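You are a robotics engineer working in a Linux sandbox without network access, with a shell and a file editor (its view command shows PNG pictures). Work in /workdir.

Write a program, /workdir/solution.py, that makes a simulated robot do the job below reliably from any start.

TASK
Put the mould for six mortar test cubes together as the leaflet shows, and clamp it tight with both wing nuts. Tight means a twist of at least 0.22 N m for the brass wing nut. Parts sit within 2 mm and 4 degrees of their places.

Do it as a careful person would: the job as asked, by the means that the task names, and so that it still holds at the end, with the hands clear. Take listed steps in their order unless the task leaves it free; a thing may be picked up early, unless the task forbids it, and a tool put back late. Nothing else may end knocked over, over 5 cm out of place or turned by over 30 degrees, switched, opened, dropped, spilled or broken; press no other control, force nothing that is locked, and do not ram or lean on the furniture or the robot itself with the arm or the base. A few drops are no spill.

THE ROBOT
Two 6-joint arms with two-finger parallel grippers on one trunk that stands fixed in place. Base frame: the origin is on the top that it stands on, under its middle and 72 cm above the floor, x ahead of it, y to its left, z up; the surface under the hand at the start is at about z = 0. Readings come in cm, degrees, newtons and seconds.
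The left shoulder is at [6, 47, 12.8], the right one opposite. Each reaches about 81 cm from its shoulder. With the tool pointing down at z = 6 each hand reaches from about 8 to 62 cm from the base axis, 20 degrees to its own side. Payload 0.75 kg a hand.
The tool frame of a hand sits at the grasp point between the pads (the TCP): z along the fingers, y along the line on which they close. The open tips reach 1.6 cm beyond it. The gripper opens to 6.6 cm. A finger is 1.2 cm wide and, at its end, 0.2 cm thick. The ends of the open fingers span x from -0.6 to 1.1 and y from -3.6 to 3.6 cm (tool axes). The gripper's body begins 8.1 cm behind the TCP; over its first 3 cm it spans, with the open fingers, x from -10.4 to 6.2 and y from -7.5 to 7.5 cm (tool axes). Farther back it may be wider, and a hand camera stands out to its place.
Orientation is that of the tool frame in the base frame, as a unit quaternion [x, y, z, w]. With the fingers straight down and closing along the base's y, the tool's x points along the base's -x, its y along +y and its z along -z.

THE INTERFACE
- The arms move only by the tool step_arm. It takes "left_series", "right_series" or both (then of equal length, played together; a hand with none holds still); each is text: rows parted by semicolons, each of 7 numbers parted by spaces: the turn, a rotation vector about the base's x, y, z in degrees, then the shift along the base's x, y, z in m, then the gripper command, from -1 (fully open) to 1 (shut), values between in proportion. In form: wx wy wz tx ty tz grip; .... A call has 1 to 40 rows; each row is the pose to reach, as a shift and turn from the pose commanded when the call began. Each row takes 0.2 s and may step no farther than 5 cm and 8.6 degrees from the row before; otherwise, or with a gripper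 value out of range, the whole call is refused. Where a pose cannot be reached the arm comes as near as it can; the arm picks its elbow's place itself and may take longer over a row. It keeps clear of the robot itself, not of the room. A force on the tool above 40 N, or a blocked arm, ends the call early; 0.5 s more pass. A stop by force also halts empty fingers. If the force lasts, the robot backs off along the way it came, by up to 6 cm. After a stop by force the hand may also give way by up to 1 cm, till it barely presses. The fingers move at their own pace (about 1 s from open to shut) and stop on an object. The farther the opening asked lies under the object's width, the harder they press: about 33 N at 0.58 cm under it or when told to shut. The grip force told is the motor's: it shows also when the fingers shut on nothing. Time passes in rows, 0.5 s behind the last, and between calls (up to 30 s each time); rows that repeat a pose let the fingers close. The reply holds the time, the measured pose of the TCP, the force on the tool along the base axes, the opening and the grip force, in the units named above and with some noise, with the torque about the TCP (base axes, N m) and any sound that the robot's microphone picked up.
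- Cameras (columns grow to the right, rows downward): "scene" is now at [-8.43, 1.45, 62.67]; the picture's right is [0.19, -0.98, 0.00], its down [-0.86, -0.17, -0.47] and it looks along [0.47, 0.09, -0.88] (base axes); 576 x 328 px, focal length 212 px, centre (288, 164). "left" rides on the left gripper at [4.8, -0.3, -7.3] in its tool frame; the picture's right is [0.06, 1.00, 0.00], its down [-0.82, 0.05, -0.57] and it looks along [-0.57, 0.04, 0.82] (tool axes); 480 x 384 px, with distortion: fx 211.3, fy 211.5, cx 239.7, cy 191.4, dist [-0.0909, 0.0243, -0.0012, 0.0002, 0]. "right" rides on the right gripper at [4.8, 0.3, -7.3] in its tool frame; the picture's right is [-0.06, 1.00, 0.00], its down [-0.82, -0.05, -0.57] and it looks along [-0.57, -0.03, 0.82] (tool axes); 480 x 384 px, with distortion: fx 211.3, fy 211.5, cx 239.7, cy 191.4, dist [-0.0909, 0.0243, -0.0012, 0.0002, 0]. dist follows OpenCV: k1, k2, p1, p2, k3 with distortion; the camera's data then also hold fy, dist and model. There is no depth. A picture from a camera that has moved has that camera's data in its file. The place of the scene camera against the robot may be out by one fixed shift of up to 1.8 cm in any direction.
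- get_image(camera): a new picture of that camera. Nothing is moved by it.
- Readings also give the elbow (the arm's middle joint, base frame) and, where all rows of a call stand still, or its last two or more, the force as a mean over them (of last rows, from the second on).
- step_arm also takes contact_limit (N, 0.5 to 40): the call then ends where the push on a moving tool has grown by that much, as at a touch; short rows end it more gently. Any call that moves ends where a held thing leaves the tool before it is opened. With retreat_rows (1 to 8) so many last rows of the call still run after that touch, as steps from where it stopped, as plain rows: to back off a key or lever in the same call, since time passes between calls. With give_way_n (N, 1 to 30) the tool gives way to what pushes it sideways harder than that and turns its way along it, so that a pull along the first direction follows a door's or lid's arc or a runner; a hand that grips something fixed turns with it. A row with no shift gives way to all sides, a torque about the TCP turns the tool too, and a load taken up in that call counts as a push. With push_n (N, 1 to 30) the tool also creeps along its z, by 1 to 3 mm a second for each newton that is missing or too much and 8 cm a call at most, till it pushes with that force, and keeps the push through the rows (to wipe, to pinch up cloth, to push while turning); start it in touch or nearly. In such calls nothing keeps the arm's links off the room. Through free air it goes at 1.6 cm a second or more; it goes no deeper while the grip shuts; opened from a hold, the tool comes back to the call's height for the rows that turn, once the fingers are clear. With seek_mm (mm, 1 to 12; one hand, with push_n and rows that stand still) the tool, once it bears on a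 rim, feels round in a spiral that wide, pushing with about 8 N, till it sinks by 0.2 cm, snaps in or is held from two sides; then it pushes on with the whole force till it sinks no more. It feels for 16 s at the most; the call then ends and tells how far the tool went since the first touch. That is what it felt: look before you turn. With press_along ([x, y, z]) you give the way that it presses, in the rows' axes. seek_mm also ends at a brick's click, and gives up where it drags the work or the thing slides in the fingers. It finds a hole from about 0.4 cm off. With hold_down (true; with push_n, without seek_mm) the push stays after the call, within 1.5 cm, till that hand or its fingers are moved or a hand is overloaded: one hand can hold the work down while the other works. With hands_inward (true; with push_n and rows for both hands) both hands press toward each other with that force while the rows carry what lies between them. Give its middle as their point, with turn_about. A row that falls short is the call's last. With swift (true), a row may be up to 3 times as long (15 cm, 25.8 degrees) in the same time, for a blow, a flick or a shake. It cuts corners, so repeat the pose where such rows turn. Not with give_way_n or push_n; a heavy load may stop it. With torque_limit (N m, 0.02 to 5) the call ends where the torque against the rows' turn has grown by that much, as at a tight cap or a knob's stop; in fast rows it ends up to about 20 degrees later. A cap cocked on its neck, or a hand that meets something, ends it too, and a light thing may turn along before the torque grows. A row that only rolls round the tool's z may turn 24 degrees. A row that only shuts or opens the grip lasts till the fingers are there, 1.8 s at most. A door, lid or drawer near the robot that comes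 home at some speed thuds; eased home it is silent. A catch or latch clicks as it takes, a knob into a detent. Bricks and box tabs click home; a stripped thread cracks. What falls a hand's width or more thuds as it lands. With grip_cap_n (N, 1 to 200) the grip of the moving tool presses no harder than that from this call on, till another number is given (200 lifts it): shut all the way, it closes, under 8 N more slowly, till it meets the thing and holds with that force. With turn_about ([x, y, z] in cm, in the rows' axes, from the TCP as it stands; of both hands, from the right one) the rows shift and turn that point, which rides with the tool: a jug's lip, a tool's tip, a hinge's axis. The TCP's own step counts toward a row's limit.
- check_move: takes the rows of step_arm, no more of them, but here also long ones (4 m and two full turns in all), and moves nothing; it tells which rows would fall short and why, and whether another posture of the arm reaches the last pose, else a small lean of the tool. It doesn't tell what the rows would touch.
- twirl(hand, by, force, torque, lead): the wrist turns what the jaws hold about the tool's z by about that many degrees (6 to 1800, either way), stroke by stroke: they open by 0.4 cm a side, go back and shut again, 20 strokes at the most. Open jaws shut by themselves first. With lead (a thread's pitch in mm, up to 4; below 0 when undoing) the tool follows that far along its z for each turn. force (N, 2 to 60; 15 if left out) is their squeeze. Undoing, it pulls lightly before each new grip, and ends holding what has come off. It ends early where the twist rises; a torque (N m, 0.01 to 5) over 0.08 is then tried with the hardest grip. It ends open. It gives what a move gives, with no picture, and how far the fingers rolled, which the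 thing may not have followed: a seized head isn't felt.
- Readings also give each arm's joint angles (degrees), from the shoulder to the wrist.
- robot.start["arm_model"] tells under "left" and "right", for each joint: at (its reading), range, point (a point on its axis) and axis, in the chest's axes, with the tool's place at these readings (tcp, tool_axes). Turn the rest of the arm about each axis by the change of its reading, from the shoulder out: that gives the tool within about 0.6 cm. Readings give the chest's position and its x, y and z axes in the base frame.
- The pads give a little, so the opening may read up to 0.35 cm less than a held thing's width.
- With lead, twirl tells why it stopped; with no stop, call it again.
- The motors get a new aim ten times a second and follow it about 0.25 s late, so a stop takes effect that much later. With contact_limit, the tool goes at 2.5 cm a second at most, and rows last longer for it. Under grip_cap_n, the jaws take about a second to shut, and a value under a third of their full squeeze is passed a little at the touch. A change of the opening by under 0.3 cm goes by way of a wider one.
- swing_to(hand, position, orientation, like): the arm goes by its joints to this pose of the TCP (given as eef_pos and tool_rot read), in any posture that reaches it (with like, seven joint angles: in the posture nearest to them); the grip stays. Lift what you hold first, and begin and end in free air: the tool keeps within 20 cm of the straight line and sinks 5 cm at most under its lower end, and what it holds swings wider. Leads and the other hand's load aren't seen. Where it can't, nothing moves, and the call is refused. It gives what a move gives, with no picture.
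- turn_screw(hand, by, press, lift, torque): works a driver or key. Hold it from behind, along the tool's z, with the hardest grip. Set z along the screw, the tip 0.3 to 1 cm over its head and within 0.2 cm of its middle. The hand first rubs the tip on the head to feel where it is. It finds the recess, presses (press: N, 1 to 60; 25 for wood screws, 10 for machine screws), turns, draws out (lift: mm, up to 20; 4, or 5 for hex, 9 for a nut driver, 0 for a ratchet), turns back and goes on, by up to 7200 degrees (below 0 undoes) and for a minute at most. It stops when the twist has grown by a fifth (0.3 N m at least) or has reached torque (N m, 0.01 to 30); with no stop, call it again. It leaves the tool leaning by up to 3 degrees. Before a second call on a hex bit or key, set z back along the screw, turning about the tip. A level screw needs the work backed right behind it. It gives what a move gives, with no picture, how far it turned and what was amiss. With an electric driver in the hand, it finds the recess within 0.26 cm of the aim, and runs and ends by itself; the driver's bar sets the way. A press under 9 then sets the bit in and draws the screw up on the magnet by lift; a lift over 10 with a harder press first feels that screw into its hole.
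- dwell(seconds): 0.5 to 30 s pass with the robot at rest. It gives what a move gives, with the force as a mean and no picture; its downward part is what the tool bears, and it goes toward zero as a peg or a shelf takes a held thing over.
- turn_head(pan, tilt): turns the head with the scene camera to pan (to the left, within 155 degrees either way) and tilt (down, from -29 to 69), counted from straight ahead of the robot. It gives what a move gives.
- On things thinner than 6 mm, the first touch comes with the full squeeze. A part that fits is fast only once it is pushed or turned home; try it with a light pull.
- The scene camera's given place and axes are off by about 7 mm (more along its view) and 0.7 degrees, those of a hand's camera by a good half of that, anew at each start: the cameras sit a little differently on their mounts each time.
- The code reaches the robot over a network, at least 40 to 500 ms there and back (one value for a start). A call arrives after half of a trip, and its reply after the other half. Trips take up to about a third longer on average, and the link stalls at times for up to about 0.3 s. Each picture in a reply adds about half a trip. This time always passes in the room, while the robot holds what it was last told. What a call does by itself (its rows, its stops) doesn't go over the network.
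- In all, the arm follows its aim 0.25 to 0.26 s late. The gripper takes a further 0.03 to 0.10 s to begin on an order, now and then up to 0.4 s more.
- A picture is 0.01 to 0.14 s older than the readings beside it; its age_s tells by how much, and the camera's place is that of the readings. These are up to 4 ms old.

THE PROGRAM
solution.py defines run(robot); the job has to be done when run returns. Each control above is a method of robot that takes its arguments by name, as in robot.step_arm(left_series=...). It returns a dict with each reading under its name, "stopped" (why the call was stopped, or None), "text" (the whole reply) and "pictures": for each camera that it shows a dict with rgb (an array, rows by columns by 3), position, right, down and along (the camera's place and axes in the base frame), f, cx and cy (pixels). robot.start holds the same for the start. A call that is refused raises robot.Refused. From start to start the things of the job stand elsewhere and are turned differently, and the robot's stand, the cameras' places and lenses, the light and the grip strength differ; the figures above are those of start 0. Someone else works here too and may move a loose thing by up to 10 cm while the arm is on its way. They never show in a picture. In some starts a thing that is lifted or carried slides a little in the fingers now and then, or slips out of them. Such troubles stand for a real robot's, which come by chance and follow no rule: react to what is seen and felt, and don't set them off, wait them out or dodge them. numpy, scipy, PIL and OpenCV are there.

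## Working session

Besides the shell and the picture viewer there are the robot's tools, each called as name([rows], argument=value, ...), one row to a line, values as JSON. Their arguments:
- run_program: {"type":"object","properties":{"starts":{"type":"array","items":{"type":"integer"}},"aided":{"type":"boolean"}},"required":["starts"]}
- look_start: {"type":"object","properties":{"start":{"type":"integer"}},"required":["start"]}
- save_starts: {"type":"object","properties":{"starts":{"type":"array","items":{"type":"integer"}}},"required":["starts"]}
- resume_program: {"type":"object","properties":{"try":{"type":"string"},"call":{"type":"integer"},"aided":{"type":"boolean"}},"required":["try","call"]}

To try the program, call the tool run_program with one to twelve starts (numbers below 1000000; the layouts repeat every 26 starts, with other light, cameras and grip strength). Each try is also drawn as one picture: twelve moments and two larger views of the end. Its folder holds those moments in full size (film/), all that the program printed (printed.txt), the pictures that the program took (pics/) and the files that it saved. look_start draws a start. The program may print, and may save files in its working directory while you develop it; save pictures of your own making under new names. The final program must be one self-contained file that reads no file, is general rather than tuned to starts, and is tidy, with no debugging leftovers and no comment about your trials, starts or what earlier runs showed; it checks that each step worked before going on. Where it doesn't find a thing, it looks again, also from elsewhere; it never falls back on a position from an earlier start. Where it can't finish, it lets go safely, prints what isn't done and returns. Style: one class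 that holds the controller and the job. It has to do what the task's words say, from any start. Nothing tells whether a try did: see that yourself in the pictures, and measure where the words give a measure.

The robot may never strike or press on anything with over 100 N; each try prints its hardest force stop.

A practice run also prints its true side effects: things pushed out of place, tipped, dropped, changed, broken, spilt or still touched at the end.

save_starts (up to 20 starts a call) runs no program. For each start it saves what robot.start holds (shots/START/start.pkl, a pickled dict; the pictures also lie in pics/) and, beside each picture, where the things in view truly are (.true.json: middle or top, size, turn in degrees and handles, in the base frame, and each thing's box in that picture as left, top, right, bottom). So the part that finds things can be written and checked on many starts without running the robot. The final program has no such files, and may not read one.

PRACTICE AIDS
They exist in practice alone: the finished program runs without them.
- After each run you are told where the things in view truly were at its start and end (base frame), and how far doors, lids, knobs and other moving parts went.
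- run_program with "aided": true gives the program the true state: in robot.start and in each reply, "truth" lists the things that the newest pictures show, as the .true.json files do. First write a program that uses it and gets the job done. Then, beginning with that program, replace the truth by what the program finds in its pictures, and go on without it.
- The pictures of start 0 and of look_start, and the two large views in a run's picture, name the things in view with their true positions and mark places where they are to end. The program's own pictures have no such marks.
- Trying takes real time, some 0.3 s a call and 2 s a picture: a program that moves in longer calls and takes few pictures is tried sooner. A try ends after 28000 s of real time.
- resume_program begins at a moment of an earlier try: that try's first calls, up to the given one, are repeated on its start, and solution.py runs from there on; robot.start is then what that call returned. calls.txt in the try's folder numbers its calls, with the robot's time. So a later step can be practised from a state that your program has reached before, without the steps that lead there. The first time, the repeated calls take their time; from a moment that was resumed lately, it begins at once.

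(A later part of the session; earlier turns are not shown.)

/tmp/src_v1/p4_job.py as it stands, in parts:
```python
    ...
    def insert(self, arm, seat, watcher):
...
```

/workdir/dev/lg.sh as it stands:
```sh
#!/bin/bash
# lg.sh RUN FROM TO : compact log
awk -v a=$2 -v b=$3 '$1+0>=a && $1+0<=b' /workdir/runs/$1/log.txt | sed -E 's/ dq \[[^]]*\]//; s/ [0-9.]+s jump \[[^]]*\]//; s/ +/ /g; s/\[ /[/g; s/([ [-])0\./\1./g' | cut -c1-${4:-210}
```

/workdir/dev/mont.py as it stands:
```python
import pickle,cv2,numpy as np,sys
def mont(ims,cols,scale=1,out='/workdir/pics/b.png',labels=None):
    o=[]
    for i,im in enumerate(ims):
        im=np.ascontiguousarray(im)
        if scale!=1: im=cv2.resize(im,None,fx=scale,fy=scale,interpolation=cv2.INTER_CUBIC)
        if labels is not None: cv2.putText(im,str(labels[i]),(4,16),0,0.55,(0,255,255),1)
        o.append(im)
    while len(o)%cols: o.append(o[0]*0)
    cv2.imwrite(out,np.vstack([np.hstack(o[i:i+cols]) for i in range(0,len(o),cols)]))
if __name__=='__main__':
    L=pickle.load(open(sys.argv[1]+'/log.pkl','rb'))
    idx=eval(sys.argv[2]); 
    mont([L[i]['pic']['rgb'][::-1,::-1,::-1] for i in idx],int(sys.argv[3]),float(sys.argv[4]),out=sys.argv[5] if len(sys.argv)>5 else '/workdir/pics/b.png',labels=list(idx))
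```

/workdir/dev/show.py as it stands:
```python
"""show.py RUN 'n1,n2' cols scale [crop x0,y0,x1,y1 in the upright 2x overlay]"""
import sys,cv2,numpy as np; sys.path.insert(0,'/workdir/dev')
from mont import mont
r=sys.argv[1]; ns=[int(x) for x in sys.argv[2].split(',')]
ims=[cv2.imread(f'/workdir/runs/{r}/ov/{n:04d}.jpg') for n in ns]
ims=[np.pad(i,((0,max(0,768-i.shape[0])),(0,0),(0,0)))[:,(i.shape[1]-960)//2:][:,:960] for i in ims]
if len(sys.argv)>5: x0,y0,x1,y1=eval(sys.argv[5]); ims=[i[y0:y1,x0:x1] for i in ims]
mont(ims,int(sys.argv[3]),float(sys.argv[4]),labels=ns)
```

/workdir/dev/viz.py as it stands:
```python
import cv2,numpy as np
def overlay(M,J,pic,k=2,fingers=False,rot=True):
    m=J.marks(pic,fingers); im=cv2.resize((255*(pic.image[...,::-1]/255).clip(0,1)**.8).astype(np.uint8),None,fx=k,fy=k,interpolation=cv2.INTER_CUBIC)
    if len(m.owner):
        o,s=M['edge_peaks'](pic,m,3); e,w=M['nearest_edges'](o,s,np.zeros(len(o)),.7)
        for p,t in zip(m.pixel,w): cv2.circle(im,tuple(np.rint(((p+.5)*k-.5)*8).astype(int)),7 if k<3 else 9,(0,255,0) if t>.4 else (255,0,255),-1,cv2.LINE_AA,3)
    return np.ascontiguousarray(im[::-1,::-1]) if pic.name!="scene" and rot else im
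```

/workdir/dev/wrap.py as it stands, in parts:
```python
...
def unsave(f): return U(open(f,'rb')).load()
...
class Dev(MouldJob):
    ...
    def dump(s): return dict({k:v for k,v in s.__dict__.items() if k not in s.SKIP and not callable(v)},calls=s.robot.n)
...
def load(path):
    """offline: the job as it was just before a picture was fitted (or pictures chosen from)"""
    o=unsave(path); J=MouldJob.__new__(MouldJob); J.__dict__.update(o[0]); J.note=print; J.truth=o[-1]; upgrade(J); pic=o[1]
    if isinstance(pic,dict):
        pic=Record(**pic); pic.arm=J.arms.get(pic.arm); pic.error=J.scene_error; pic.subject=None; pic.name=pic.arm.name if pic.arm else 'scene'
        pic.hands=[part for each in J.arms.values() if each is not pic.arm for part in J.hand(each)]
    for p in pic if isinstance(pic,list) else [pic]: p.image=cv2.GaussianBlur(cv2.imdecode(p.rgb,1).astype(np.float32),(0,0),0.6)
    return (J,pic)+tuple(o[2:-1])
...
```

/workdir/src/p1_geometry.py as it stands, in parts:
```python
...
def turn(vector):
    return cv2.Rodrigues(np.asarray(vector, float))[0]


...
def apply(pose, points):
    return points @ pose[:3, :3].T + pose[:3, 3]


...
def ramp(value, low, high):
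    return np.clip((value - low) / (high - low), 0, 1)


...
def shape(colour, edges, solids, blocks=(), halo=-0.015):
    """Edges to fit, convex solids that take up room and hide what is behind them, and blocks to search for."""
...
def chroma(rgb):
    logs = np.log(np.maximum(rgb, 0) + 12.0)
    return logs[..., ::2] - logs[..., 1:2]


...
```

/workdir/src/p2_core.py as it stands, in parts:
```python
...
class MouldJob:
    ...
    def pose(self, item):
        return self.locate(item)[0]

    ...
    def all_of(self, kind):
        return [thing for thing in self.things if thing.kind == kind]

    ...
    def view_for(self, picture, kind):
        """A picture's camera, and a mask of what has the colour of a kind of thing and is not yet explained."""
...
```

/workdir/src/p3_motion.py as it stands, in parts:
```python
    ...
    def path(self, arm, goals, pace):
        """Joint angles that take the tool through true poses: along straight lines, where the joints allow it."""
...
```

```bash
cd /workdir; python3 dev/show.py 030_start215 156,158,160,165 2 0.6; cat > /tmp/f1.py <<'E'
import sys; sys.path.insert(0,'/workdir/dev')
from wrap import *
J,pics,thing,(parent,poses,spread)=load('runs/030_start215/ov/0160c.pkl')
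for t in J.truth:
    if 'part' in t['name'] or 'rack' in t['name']: print(t)
E
python3 /tmp/f1.py | cut -c1-260
```

```text
{'name': 'mould partition', 'centre': [24.2, -18.7, 2.9], 'size': [0.6, 5.5, 5.0], 'yaw': -90.0, 'tilt': 0, 'foot_top_z': [0.4, 5.4]}
{'name': 'mould partition', 'centre': [24.2, -22.9, 2.9], 'size': [0.6, 5.5, 5.0], 'yaw': -90.0, 'tilt': 0, 'foot_top_z': [0.4, 5.4]}
{'name': 'mould partition', 'centre': [24.2, -27.1, 2.9], 'size': [0.6, 5.5, 5.0], 'yaw': -90.0, 'tilt': 0, 'foot_top_z': [0.4, 5.4]}
{'name': 'mould partition', 'centre': [25.0, -28.7, 4.1], 'size': [0.6, 5.5, 5.0], 'yaw': -91.0, 'tilt': 0, 'foot_top_z': [1.6, 6.6]}
{'name': 'mould partition', 'centre': [32.8, -18.7, 2.9], 'size': [0.6, 5.5, 5.0], 'yaw': -90.0, 'tilt': 0, 'foot_top_z': [0.4, 5.4]}
{'name': 'mould partition', 'centre': [32.8, -22.9, 2.9], 'size': [0.6, 5.5, 5.0], 'yaw': -90.0, 'tilt': 0, 'foot_top_z': [0.4, 5.4]}
{'name': 'mould partition', 'centre': [32.8, -27.1, 2.9], 'size': [0.6, 5.5, 5.0], 'yaw': -90.0, 'tilt': 0, 'foot_top_z': [0.4, 5.4]}
{'name': 'mould partition', 'centre': [32.8, -31.3, 2.9], 'size': [0.6, 5.5, 5.0], 'yaw': -90.0, 'tilt': 0, 'foot_top_z': [0.4, 5.4]}
```

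View /workdir/pics/b.png

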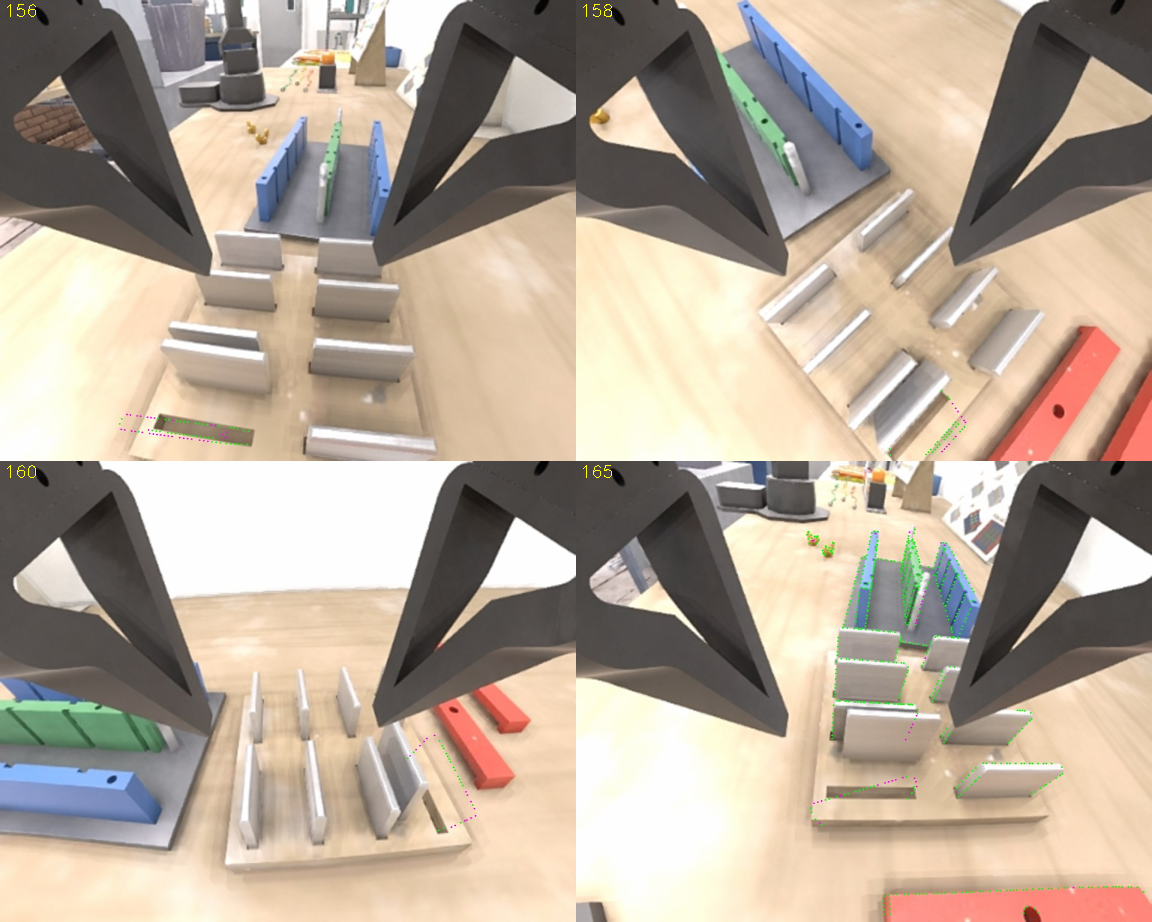

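```bash
cd /workdir; for s in 209 211 215 218 222 225 227 232; do echo "== $s"; grep -E "INDUCED|LOST|chosen|make room" runs/030_start$s/log.txt | awk '{ if ($3=="chosen") printf "%s:%s%s ", $1, substr($4,1,1), $5; else if ($3=="LOST") { if ($0 !~ /send/) printf "L%s ", $5} else if ($3=="INDUCED") printf "\nD%s%s ", $1,$5; else printf "mr " }' | cut -c1-260; echo; done
```

```text
== 209

D142[2, 158:T0.60 L2 193:T0.60 204:T0.83 L2 221:T0.87 
D297[3, 313:T0.83 345:T0.76 
D404[4, 420:T0.81 
D475[5, 491:T0.72 L5 510:T0.80 
D556[6, 573:T0.68 
D630[7, 646:T0.85 
D692[8, 708:T0.67 L8 727:T0.65 L8 747:T0.60 L8 767:T0.76 L8 787:T0.76 mr 
D804[9, 820:T0.76 mr L8 904:T0.71 L8 924:T0.69 mr L8 938:T0.69 L8 960:T0.78 L8 986:T0.78 L8 1006:T0.69 L8 1026:T0.71 mr L8 

== 211

D140[2, 157:T0.85 
D204[3, 221:T0.78 
D268[4, 285:T0.84 
D330[5, 347:T0.79 
D406[6, 423:T0.86 
D493[7, 510:T0.89 
D560[8, 576:T0.89 604:T0.87 
D650[9, 666:T0.82 694:T0.84 

== 215

D144[2, 160:T0.54 L2 181:T0.51 L2 210:T0.66 L2 237:T0.68 L2 262:T0.66 L2 286:T0.68 L2 310:T0.63 L2 333:T0.68 L2 360:T0.68 L2 383:T0.66 L2 406:T0.59 L2 429:T0.69 L2 452:T0.64 L2 475:T0.68 L2 499:T0.65 L2 524:T0.66 L2 547:T0.65 L2 570:T0.65 L2 593:T0.67 L2 617:T

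== 218

D142[2, 158:T0.87 
D211[3, 227:T0.86 mr 
D242[9, 258:T0.81 
D366[4, 382:T0.85 
D429[5, 447:T0.85 
D501[6, 519:T0.85 
D566[7, 582:T0.77 
D630[8, 647:T0.88 

== 222

D140[2, 156:T0.78 
D258[3, 275:T0.87 
D324[4, 342:T0.86 
D395[5, 413:T0.85 
D463[6, 480:T0.84 
D537[7, 553:T0.89 
D621[8, 637:T0.83 mr L9 654:T0.84 
D673[9, 688:T0.87 mr L8 758:T0.59 L8 779:T0.70 

== 225

D139[2, 155:T0.74 
D204[3, 221:T0.86 L4 281:T0.79 
D298[4, 315:T0.81 360:T0.79 L5 441:T0.80 
D486[5, 503:T0.80 
D566[6, 583:T0.78 
D632[7, 650:T0.76 
D723[8, 740:T0.84 
D790[9, 806:T0.65 

== 227

D142[2, 159:T0.86 
D214[3, 231:T0.74 
D313[4, 329:T0.83 
D408[5, 424:T0.79 
D469[6, 486:T0.70 L6 511:T0.67 mr 
D525[9, 541:T0.75 mr 
D625[8, 642:T0.78 mr L6 721:T0.70 mr L6 735:T0.68 mr L6 748:T0.68 mr L6 761:T0.67 793:T0.71 mr L6 807:T0.69 838:T0.74 mr L6 851:T0.69 mr L6 864:T0.72 mr L6 877:T0.67 908:T0.70 mr L6 

== 232

D144[2, 160:T0.82 
D213[3, 229:T0.85 
D275[4, 291:T0.88 L5 377:T0.65 L5 397:T0.66 
D424[5, 441:T0.62 L5 471:T0.74 
D517[6, 534:T0.80 
D582[7, 598:T0.80 
D644[8, 661:T0.86 
D757[9, 773:T0.73 
```

```bash
cd /workdir; for s in 209 225; do grep -nE " mv .*(force|blocked)" runs/030_start$s/log.txt | sed -E 's/ dq \[[^]]*\]//; s/ +/ /g' | cut -c1-230; done
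```

```text
172:176 t380 mv r 2 at [ 22.53 -29.77 6.89] err [ 0.95 0.36 0.97 0.89 -2.18 0.86] F [ 2.30 1.40 -6.70] stopped in row 2 (right hand): the force on the tool passed its limit at 40 N (the readings are from after the stop); the comma
351:320 t722 mv r 6 at [ 24.10 -11.32 6.99] err [-0.17 0.16 2.36 1.42 -0.28 0.75] F [-2.80 -5.70 -4.40] stopped in row 6 (right hand): the force on the tool passed its limit at 50 N (the readings are from after the stop); the comm
403:372 t873 mv r 2 at [ 24.27 -18.82 3.26] err [ 0.04 -0.09 -0.02 -0.15 0.23 -0.35] F [ 2.80 3.70 -2.00] stopped in row 3 (right hand): the force on the tool passed its limit at 40 N (the readings are from after the stop); the co
```

```bash
cd /workdir; cat > /tmp/f2.py <<'E'
import sys; sys.path.insert(0,'/workdir/dev')
from wrap import *
from mont import mont
ims=[]
for a in sys.argv[1:]:
    r,n=a.split(':'); n=int(n)
    J,pics,thing,(parent,poses,spread)=load(f'runs/030_start{r}/ov/{n:04d}c.pkl')
    known=[apply(J.pose(t),t.shape.middle) for t in J.all_of('partition') if t is not thing]
    for t in J.truth:
        if 'part' in t['name'] and 'rack' not in t['name']:
            d=min(np.linalg.norm(k-t['centre']) for k in known)
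            if d>.25: print(a,'%.1f'%d,{k:v for k,v in t.items() if k not in('name','size')})
    for p in pics: ims.append(cv2.imread(f'runs/030_start{r}/ov/{p.n:04d}.jpg')[200:768,130:830])
mont(ims,3,0.55)
E
python3 /tmp/f2.py 209:986 227:748 232:377 222:758
```

```text
Traceback (most recent call last):
  File "/tmp/f2.py", line 7, in <module>
    J,pics,thing,(parent,poses,spread)=load(f'runs/030_start{r}/ov/{n:04d}c.pkl')
                                       ~~~~^^^^^^^^^^^^^^^^^^^^^^^^^^^^^^^^^^^^^^
  File "/workdir/dev/wrap.py", line 101, in load
    o=unsave(path); J=MouldJob.__new__(MouldJob); J.__dict__.update(o[0]); J.note=print; J.truth=o[-1]; upgrade(J); pic=o[1]
  File "/workdir/dev/wrap.py", line 20, in unsave
    def unsave(f): return U(open(f,'rb')).load()
                            ~~~~^^^^^^^^
FileNotFoundError: [Errno 2] No such file or directory: 'runs/030_start209/ov/0986c.pkl'
```

View /workdir/pics/b.png

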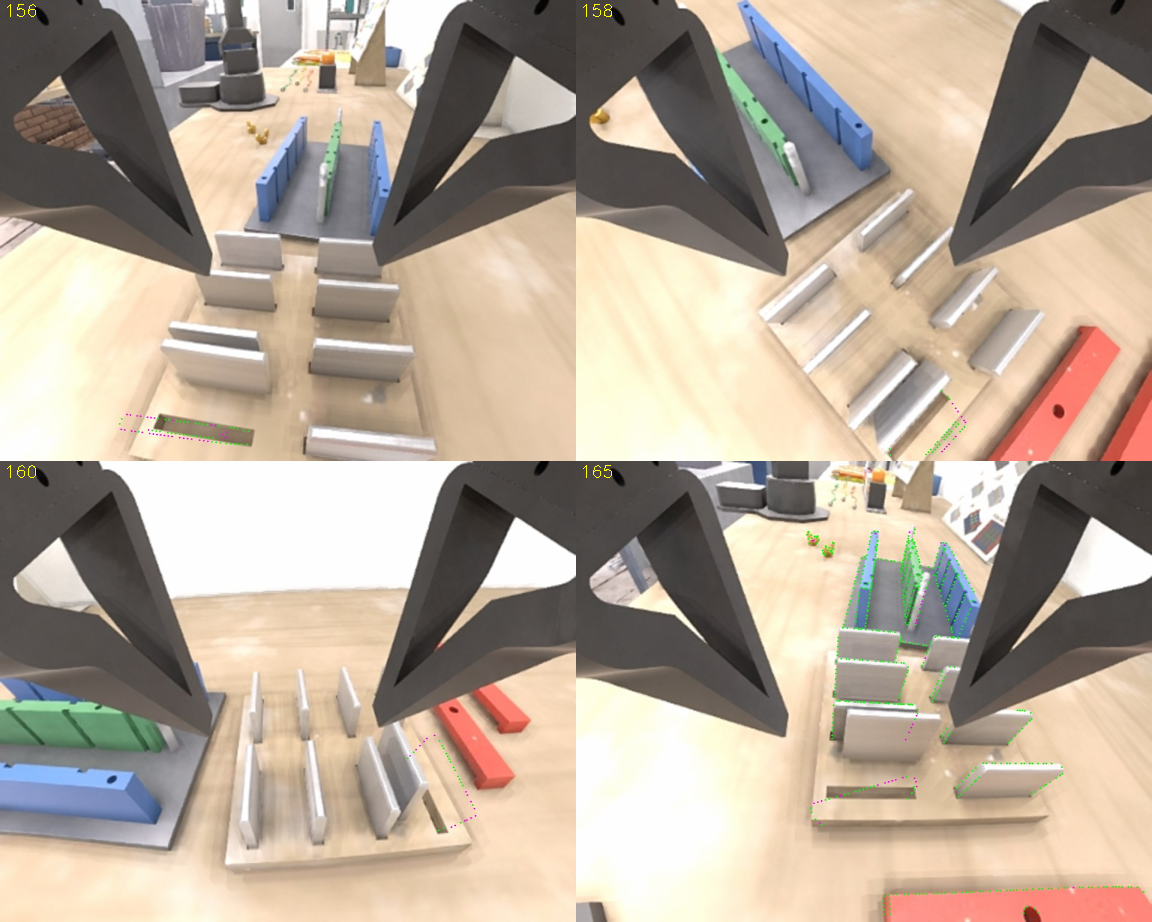

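```bash
cd /workdir; for s in 209 227 232 222; do echo $s $(ls runs/030_start$s/ov | grep c.pkl | sed 's/c.pkl//' | tr '\n' ' '); done; df -h . | tail -1; du -sh runs; dev/lg.sh 030_start209 980 990 150
```

```text
209 0060 0093 0127 0148 0158 0183 0193 0204 0212 0221 0280 0303 0313 0334 0391 0410 0462 0481 0501 0543 0563 0615 0636 0679 0698
227 0060 0091 0128 0148 0159 0200 0220 0231 0300 0319 0329 0395 0414 0424 0456 0476 0486 0502 0530 0612 0631 0706 0712 0726 0739 0752 0783 0797 0828 0842
232 0059 0090 0128 0150 0160 0196 0219 0229 0262 0281 0291 0355 0367 0377 0388 0397 0429 0441 0461 0505 0524 0567 0588 0631 0650 0738 0763 0806
222 0056 0090 0125 0146 0156 0244 0264 0275 0309 0330 0342 0374 0381 0401 0413 0448 0470 0480 0523 0543 0607 0627 0645 0677 0743 0748 0845
/dev/vda        252G  7.2G   74G   9% /
5.7G	runs
981 t3116 mv r 32 at [21.65 -23.64 13.19] err [-.08 -.08 -.17 -.13 -.02 -.02] F [1.20 2.00 5.90] 
982 t3116 see r pl0:81/81 pa3:74/20 pa6:83/33 mi10:75/56 ou11:71/99 nu16:78/16 
983 t3122 mv r 13 at [19.71 -17.75 14.45] err [-.09 -.01 -.14 -.12 .20 .23] F [-5.20 -11.80 -4.50] 
984 t3122 see r pl0:73/86 pa2:90/19 pa3:81/26 pa4:83/23 pa5:88/13 pa6:76/29 pa7:72/26 pa9:90/14 mi10:85/109 ou11:67/94 ou12:85/149 yo14:84/21 
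985 t3130 mv r 14 at [14.03 -19.91 13.67] err [-.04 .04 .31 .56 .11 .09] F [3.90 11.90 -.50] 
986 t3130 see r pl0:90/109 mi10:80/20 ou11:90/147 ou12:83/70 yo14:86/141 
986 t3130 found [[.67 26.84 -17.39 3.28] [.64 19.03 -18.10 2.59] [.63 23.95 -17.54 3.59] [.61 18.78 -18.95 1.45]]
986 t3130 choose partition [4 7 5 11 -13 16 5 20 13 9 15 11 10 13 20 12 32 -5 -3] .78 .00
986 t3130 chose 41.6s pa8:78/98
986 t3130 chosen True .78 [-.16 -.02 -.99 21.82 .18 -.98 -.01 -18.19 -.97 -.18 .16 2.14]
986 t3130 flat? .78 [-.16 -.02 -.99 21.82 .18 -.98 -.01 -18.19 -.97 -.18 .16 2.14]
987 t3130 see r pl0:90/96 pa8:73/39 mi10:75/17 ou11:89/146 ou12:86/70 yo13:81/12 yo14:87/144 
987 t3130 plan partition right 9.53 5.00 10 left 4.96 .60 10 True [17.84 7.50 1.04]
989 t3177 mv r 32 at [20.78 -18.40 11.47] err [-.09 .00 -.15 -.12 .02 -.02] F [-1.10 -3.20 2.50] 
990 t3177 see r pl0:76/75 pa2:90/13 pa3:82/30 pa4:90/14 pa5:84/12 pa6:74/30 pa7:90/14 pa8:86/42 pa9:90/12 mi10:74/80 ou11:74/135 ou12:85/85 nu15:55/15
```

```bash
cd /workdir; sed -i 's/ims.append(cv2.imread(\(.*\))\[200:768,130:830\])/ims.append(cv2.imread(\1)[200:768,130:830])/' /tmp/f2.py; python3 /tmp/f2.py 209:158 227:486 232:377 232:441
```

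```text
209:158 0.5 {'centre': [19.2, -18.7, 2.9], 'yaw': -90.0, 'tilt': 0, 'foot_top_z': [0.4, 5.4]}
209:158 0.6 {'centre': [19.2, -22.9, 2.9], 'yaw': -90.0, 'tilt': 0, 'foot_top_z': [0.4, 5.4]}
209:158 0.6 {'centre': [19.2, -27.1, 2.9], 'yaw': -90.0, 'tilt': 0, 'foot_top_z': [0.4, 5.4]}
209:158 4.9 {'centre': [22.4, -30.7, 4.1], 'yaw': -91.0, 'tilt': 0, 'foot_top_z': [1.6, 6.6]}
209:158 0.6 {'centre': [27.8, -18.7, 2.9], 'yaw': -90.0, 'tilt': 0, 'foot_top_z': [0.4, 5.4]}
209:158 0.7 {'centre': [27.8, -22.9, 2.9], 'yaw': -90.0, 'tilt': 0, 'foot_top_z': [0.4, 5.4]}
209:158 0.7 {'centre': [27.8, -27.1, 2.9], 'yaw': -90.0, 'tilt': 0, 'foot_top_z': [0.4, 5.4]}
209:158 0.6 {'centre': [27.9, -31.3, 2.9], 'yaw': -90.0, 'tilt': 0, 'foot_top_z': [0.4, 5.4]}
227:486 0.3 {'centre': [23.1, 12.4, 3.5], 'yaw': -82.0, 'tilt': 0, 'foot_top_z': [1.0, 6.0]}
227:486 0.3 {'centre': [23.9, 6.9, 3.5], 'yaw': -82.0, 'tilt': 180, 'foot_top_z': [1.0, 6.0]}
227:486 0.3 {'centre': [24.6, 1.3, 3.5], 'yaw': -82.0, 'tilt': 180, 'foot_top_z': [1.0, 6.0]}
227:486 2.6 {'centre': [27.0, -24.1, 4.1], 'yaw': -90.0, 'tilt': 0, 'foot_top_z': [1.6, 6.6]}
232:377 7.7 {'centre': [24.2, -9.0, 2.9], 'yaw': -90.0, 'tilt': 9, 'foot_top_z': [0.4, 5.4]}
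232:377 0.6 {'centre': [28.4, 13.6, 3.5], 'yaw': -85.0, 'tilt': 0, 'foot_top_z': [1.0, 6.0]}
232:377 0.7 {'centre': [28.8, 8.0, 3.5], 'yaw': -86.0, 'tilt': 0, 'foot_top_z': [1.0, 6.0]}
232:377 0.8 {'centre': [29.2, 2.4, 3.5], 'yaw': -86.0, 'tilt': 0, 'foot_top_z': [1.0, 6.0]}
232:377 1.0 {'centre': [32.8, -8.7, 2.9], 'yaw': -90.0, 'tilt': 0, 'foot_top_z': [0.4, 5.4]}
232:377 1.1 {'centre': [32.8, -12.9, 2.9], 'yaw': -90.0, 'tilt': 0, 'foot_top_z': [0.4, 5.4]}
232:377 1.1 {'centre': [32.8, -17.1, 2.9], 'yaw': -90.0, 'tilt': 0, 'foot_top_z': [0.4, 5.4]}
232:377 1.2 {'centre': [32.8, -21.3, 2.9], 'yaw': -90.0, 'tilt': 0, 'foot_top_z': [0.4, 5.4]}
232:441 7.8 {'centre': [24.2, -8.4, 3.5], 'yaw': -90.0, 'tilt': 17, 'foot_top_z': [0.4, 6.6]}
232:441 0.7 {'centre': [28.4, 13.6, 3.5], 'yaw': -85.0, 'tilt': 0, 'foot_top_z': [1.0, 6.0]}
232:441 0.7 {'centre': [28.8, 8.0, 3.5], 'yaw': -86.0, 'tilt': 0, 'foot_top_z': [1.0, 6.0]}
232:441 0.8 {'centre': [29.2, 2.4, 3.5], 'yaw': -86.0, 'tilt': 0, 'foot_top_z': [1.0, 6.0]}
232:441 1.0 {'centre': [32.8, -8.7, 2.9], 'yaw': -90.0, 'tilt': 0, 'foot_top_z': [0.4, 5.4]}
232:441 1.1 {'centre': [32.8, -12.9, 2.9], 'yaw': -90.0, 'tilt': 0, 'foot_top_z': [0.4, 5.4]}
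232:441 1.1 {'centre': [32.8, -17.1, 2.9], 'yaw': -90.0, 'tilt': 0, 'foot_top_z': [0.4, 5.4]}
232:441 1.2 {'centre': [32.8, -21.3, 2.9], 'yaw': -90.0, 'tilt': 0, 'foot_top_z': [0.4, 5.4]}
```

View /workdir/pics/b.png

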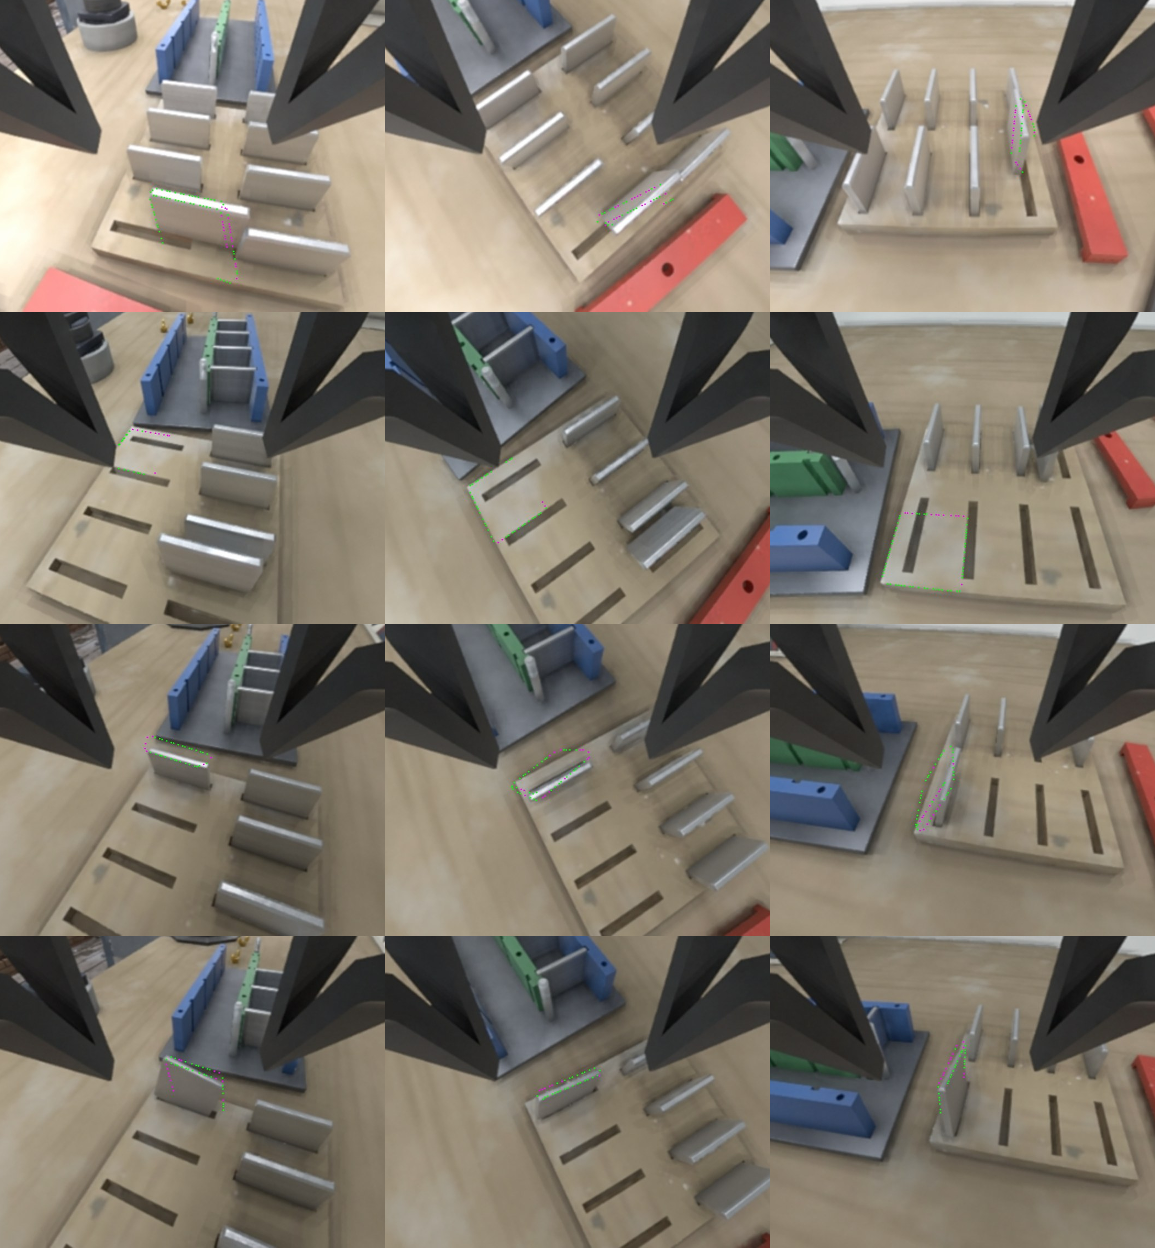

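```bash
cd /workdir; sed -n '170,183p;221,238p;279,342p;400,420p' src/p1_geometry.py; cat > dev/cases.py <<'E'
"""offline test set of searches: (path, true centre in the belief's frame)"""
import sys; sys.path.insert(0,'/workdir/dev')
from wrap import *
from scipy.optimize import linear_sum_assignment as lsa
def kind_of(t):
    n=t['name']
    return 'rack' if 'rack' in n else 'partition' if 'partition' in n else 'nut' if 'nut' in n else 'yoke' if 'yoke' in n else 'wall' if 'wall' in n else None
def true_centre(J,thing):
    A,B=[],[]
    for t in J.things:
        if t is thing or t.lost or t.kind in('rack','plate'): continue
        c=apply(J.pose(t),t.shape.middle); c2=[np.array(x['centre']) for x in J.truth if kind_of(x)==t.kind.split()[-1]]
        if c2:
            b=min(c2,key=lambda x:np.linalg.norm(x-c))
            if np.linalg.norm(b-c)<1.8: A.append(b); B.append(c)
    mine=[x for x in J.truth if kind_of(x)==thing.kind.split()[-1] and all(np.linalg.norm(x['centre']-a)>.01 for a in A)]
    if len(mine)!=1 or len(A)<3: return None
    A,B=np.array(A),np.array(B); a,b=A-A.mean(0),B-B.mean(0)
    yaw=np.arctan2(np.cross(a,b)[:,2].sum(),(a*b)[:,:2].sum())
    return turn(yaw*Z)@(mine[0]['centre']-A.mean(0))+B.mean(0)*(1,1,0)+A.mean(0)*Z,mine[0]
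if __name__=='__main__':
    out=[]
    for f in sorted(glob.glob('/workdir/runs/0[23]*/ov/*c.pkl')):
        try: o=unsave(f)
        except Exception: continue
        if len(o[1])!=3 or not o[-1]: continue
        J,pics,thing,_=load(f); r=true_centre(J,thing)
        if r: out.append((f,thing.kind,r[0],r[1]))
    pickle.dump(out,open('/workdir/dev/cases.pkl','wb'))
    import collections; print(collections.Counter((o[0].split('/')[3],o[1]) for o in out))
E
python3 dev/cases.py
```

```text
def shape(colour, edges, solids, blocks=(), halo=-0.015):
    """Edges to fit, convex solids that take up room and hide what is behind them, and blocks to search for."""
    rows = np.array([np.r_[row, number] for number, rows in enumerate(edges) for row in rows]).reshape(-1, 16)
    hulls = [ConvexHull(corners) for corners in solids]
    planes = [np.unique(hull.equations.round(5), axis=0) for hull in hulls]
    most = max(len(p) for p in planes)
    cloud = [np.linspace(a, b, int(np.linalg.norm(b - a) / 0.4) + 2)
             for hull in hulls for facet in hull.simplices for a, b in combinations(hull.points[np.sort(facet)], 2)]
    corners = np.vstack(solids)
    return Record(colour=colour, point=rows[:, :3], along=rows[:, 3:6], face=rows[:, 6:9], other_face=rows[:, 9:12],
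                  radius=rows[:, 12], kind=rows[:, 13], spacing=rows[:, 14], number=rows[:, 15], halo=halo,
                  planes=np.array([np.resize(p, (most, 4)) for p in planes]), cloud=np.unique(np.vstack(cloud), axis=0),
                  corners=corners, low=corners.min(0), high=corners.max(0), middle=(corners.min(0) + corners.max(0)) / 2,
                  half=np.ptp(corners, axis=0) / 2, blocks=blocks)
def partition_shape():
    """A slab whose top and foot are chamfered all round."""
    chamfer, edges = 0.125, []
    corners = np.c_[rectangle(2.75, 0.3), np.zeros(4)]
    inner = corners - chamfer * np.sign(corners)
    for i, (out, last_out) in enumerate(((-X, Y), (-Y, -X), (X, -Y), (Y, X))):
        edges.append(edge(corners[i - 1] + chamfer * Z, corners[i - 1] + (5 - chamfer) * Z, out, last_out))
        for up, end in ((Z, 5 * Z), (-Z, 0 * Z)):
            edges.append(edge(inner[i - 1] + end, inner[i] + end, up, unit(up + out)))
            edges.append(edge(corners[i - 1] + end - chamfer * up, corners[i] + end - chamfer * up, out, unit(up + out)))
    solid = np.vstack([block(2.75, 0.3, 5 - chamfer, chamfer), block(2.75 - chamfer, 0.3 - chamfer, 5)])
    return shape('shiny', edges, [solid], [block(2.75, 0.3, 5.0)])


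def rack_shape():
    return shape('grey', [], [block(8, 8, RACK_TOP)], [block(2.75, 0.3, 5.4, RACK_TOP, at) for at in RACK_PLACES])


def hand_bodies(tool, opening):
    return [(FINGERS[side], tool @ level(y=side * opening / 2)) for side in (1, -1)] + [(GRIPPER, tool)]


def cloud_of(bodies):
    return np.vstack([apply(pose, body.cloud) for body, pose in bodies])


def room(bodies, others):
    """About the least distance, up to 1.5, between two sets of shapes at their poses."""
    least = 1.5
    for solid, points in ((bodies, cloud_of(others)), (others, cloud_of(bodies))):
        for body, pose in solid:
            local = apply(inverse(pose), points)
            local = local[(np.abs(local - body.middle) < body.half + least).all(1)]
            heights = np.tensordot(local, body.planes[..., :3], (1, 2)) + body.planes[..., 3]
            least = heights.max(-1).min(initial=least)
    return least


# ---------------------------------------------------------------------------- pictures

def camera_frame(data):
    axes = np.array([data['right'], data['down'], data['along']]).T
    return frame(Rotation.from_matrix(axes).as_matrix(), data['position'])


def project(lens, points):
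    """Pixels of points given in the camera's axes."""
    depth = np.maximum(points[..., 2], 0.3)
    x, y = points[..., 0] / depth, points[..., 1] / depth
    k1, k2, p1, p2 = lens.distortion[:4]
    r2 = np.minimum(x * x + y * y, 4)
    scale = 1 + k1 * r2 + k2 * r2 * r2
    return np.stack([lens.fx * (x * scale + 2 * p1 * x * y + p2 * (r2 + 2 * x * x)) + lens.cx,
                     lens.fy * (y * scale + 2 * p2 * x * y + p1 * (r2 + 2 * y * y)) + lens.cy], -1)


def ground(lens, camera, pixels, height):
    """Where the rays of pixels meet a level plane."""
    matrix = np.array([[lens.fx, 0, lens.cx], [0, lens.fy, lens.cy], [0, 0, 1]])
    flat = cv2.undistortPoints(np.asarray(pixels, float).reshape(-1, 1, 2), matrix, lens.distortion)[:, 0]
    rays = np.c_[flat, np.ones(len(flat))] @ camera[:3, :3].T
    return camera[:3, 3] + rays * ((height - camera[2, 3]) / np.minimum(rays[:, 2], -1e-3))[:, None]


def sample(image, pixels, method=cv2.INTER_LINEAR):
    pixels = pixels.astype(np.float32)
    return cv2.remap(image, pixels[..., 0], pixels[..., 1], method, borderMode=cv2.BORDER_REPLICATE)


def hidden(body, eye, points):
    """Which points a shape hides from the eye, all in the shape's frame."""
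    with np.errstate(all='ignore'):
        near, far = (body.low - 0.2 - eye) / (points - eye), (body.high + 0.2 - eye) / (points - eye)
        result = np.minimum(near, far).max(1).clip(0) < np.maximum(near, far).min(1).clip(None, 1)
        normals, offsets = body.planes[..., :3], body.planes[..., 3] - body.halo
        start, end = normals @ eye + offsets, np.tensordot(points[result], normals, (1, 2)) + offsets
        crossing = start / (start - end)
    enters = np.where(start > 0, np.where(end < 0, crossing, 2), 0).max(-1)
    leaves = np.where((start <= 0) & (end > 0), crossing, 1).min(-1)
    result[result] = (enters < leaves).any(-1)
    return result

def edge_peaks(picture, marks, reach):
    """Offsets in pixels along each mark's normal, and how much like the expected edge each one looks."""
    steps = np.arange(-reach - 2, reach + 2.1, 0.5)
    lines = marks.pixel[:, None] + steps[:, None] * marks.normal[:, None]
    sideways = marks.normal[:, None, ::-1] * (1, -1)
    colours = sum(sample(picture.image, lines + k * sideways, cv2.INTER_CUBIC) for k in (-1, 0, 1)) / 3
    change = colours[:, 4:-2] - colours[:, 2:-4]
    light = change.mean(2)
    size = np.sqrt(light ** 2 + 6 * change.var(2))
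    before, here, after = size[:, :-2], size[:, 1:-1], size[:, 2:]
    peak = (here > before) & (here >= after)
    offsets = steps[4:-4] + peak * 0.25 * (before - after) / np.minimum(before - 2 * here + after, -1e-6)
    strength = (here / (colours[:, 4:-4].mean(2) + 25)) ** 2
    scores = peak * strength / (strength + 0.07 ** 2)
    scores[(marks.kind[:, None] != EDGE) & (light[:, 1:-1] > 0)] *= 0.05
    for colour in set(marks.colour):
        rows = marks.colour == colour
        match = likeness(colour, colours[rows], picture.table)
        scores[rows] *= 0.05 + 0.95 * np.maximum(match[:, :-8], match[:, 2:-6])
    return offsets, scores

Counter({('030_start211', 'partition'): 6, ('030_start232', 'partition'): 6, ('028_start30', 'nut'): 5, ('030_start209', 'partition'): 5, ('030_start215', 'partition'): 5, ('030_start218', 'partition'): 5, ('030_start222', 'partition'): 5, ('030_start225', 'partition'): 5, ('030_start227', 'partition'): 5, ('028_start19', 'partition'): 4, ('028_start38', 'nut'): 4, ('027_start15', 'nut'): 3, ('028_start20', 'nut'): 3, ('028_start14', 'partition'): 2, ('028_start15', 'nut'): 2, ('028_start18', 'outer wall'): 2, ('027_start15', 'partition'): 1, ('027_start27', 'middle wall'): 1, ('027_start27', 'nut'): 1, ('027_start29', 'outer wall'): 1, ('027_start29', 'yoke'): 1, ('027_start30', 'partition'): 1, ('027_start30', 'nut'): 1, ('027_start31', 'outer wall'): 1, ('027_start31', 'partition'): 1, ('027_start31', 'yoke'): 1, ('027_start31', 'nut'): 1, ('027_start34', 'middle wall'): 1, ('027_start34', 'yoke'): 1, ('027_start37', 'partition'): 1, ('027_start37', 'nut'): 1, ('027_start38', 'middle wall'): 1, ('027_start38', 'partition'): 1, ('028_start18', 'partition'): 1, ('028_start18', 'nut'): 1, ('028_start20', 'partition'): 1, ('028_start20',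 'yoke'): 1, ('028_start31', 'outer wall'): 1, ('028_start31', 'partition'): 1, ('028_start38', 'middle wall'): 1, ('028_start38', 'partition'): 1, ('029_start110', 'partition'): 1, ('029_start110', 'yoke'): 1, ('029_start113', 'partition'): 1, ('029_start113', 'yoke'): 1, ('029_start117', 'partition'): 1, ('029_start125', 'nut'): 1, ('029_start129', 'yoke'): 1})
```

```bash
cd /workdir; cat > /tmp/f3.py <<'E'
import sys; sys.path.insert(0,'/workdir/dev')
from wrap import *
from mont import mont
ims=[]
for a in sys.argv[1:]:
    r,n=a.split(':'); n=int(n)
    J,pics,thing,(parent,poses,spread)=load(f'runs/030_start{r}/ov/{n:04d}c.pkl')
    for p in pics:
        v=J.view_for(p,'partition')
        g=np.log(p.image.mean(2)+25)
        gx,gy=cv2.Sobel(g,cv2.CV_32F,1,0)/8,cv2.Sobel(g,cv2.CV_32F,0,1)/8
        e=cv2.Canny((gx*1000).astype(np.int16),(gy*1000).astype(np.int16),12,25,L2gradient=True)
        im=np.dstack([v.mask*160,v.mask*160,v.mask*0+p.image.mean(2)*.5]).astype(np.uint8); im[e>0]=255
        ims.append(im[::-1,::-1][100:,60:420].copy())
mont(ims,3,1.0)
E
python3 /tmp/f3.py 209:158 227:486 215:160
```

```text
(no output)
```

View /workdir/pics/b.png

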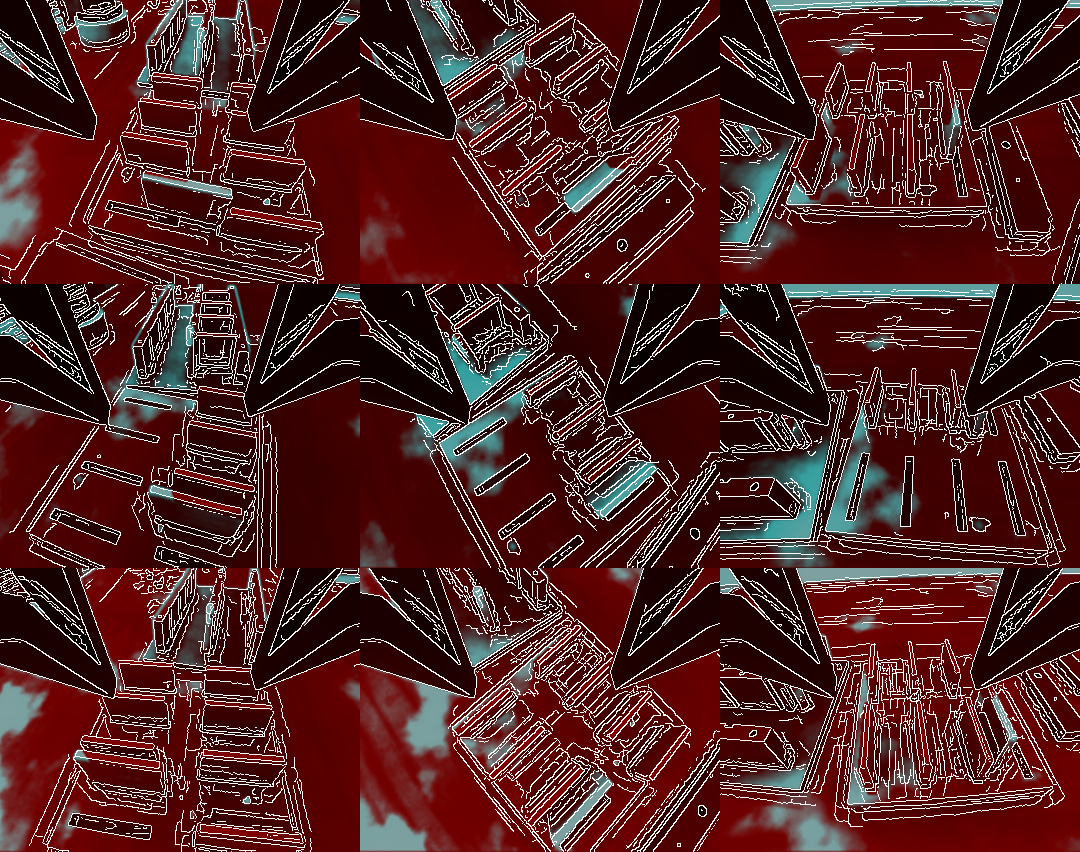

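```bash
cd /workdir; cat > /tmp/f3.py <<'E'
import sys; sys.path.insert(0,'/workdir/dev')
from wrap import *
from mont import mont
ims=[]
for a in sys.argv[1:]:
    r,n=a.split(':'); n=int(n)
    J,pics,thing,(parent,poses,spread)=load(f'runs/030_start{r}/ov/{n:04d}c.pkl')
    for p in pics:
        red,blue=np.moveaxis(chroma(p.image)-p.table,-1,0)
        g=np.log(p.image.mean(2)+25)
        gx,gy=cv2.Sobel(g,cv2.CV_32F,1,0)/8,cv2.Sobel(g,cv2.CV_32F,0,1)/8
        e=cv2.Canny((gx*1000).astype(np.int16),(gy*1000).astype(np.int16),30,45,L2gradient=True)
        im=cv2.applyColorMap((ramp(blue-red,-.1,.3)*255).astype(np.uint8),cv2.COLORMAP_JET); im[e>0]=0
        ims.append(im[::-1,::-1][100:,60:420].copy())
mont(ims,3,1.0)
E
python3 /tmp/f3.py 209:158 227:486 215:160
```

```text
(no output)
```

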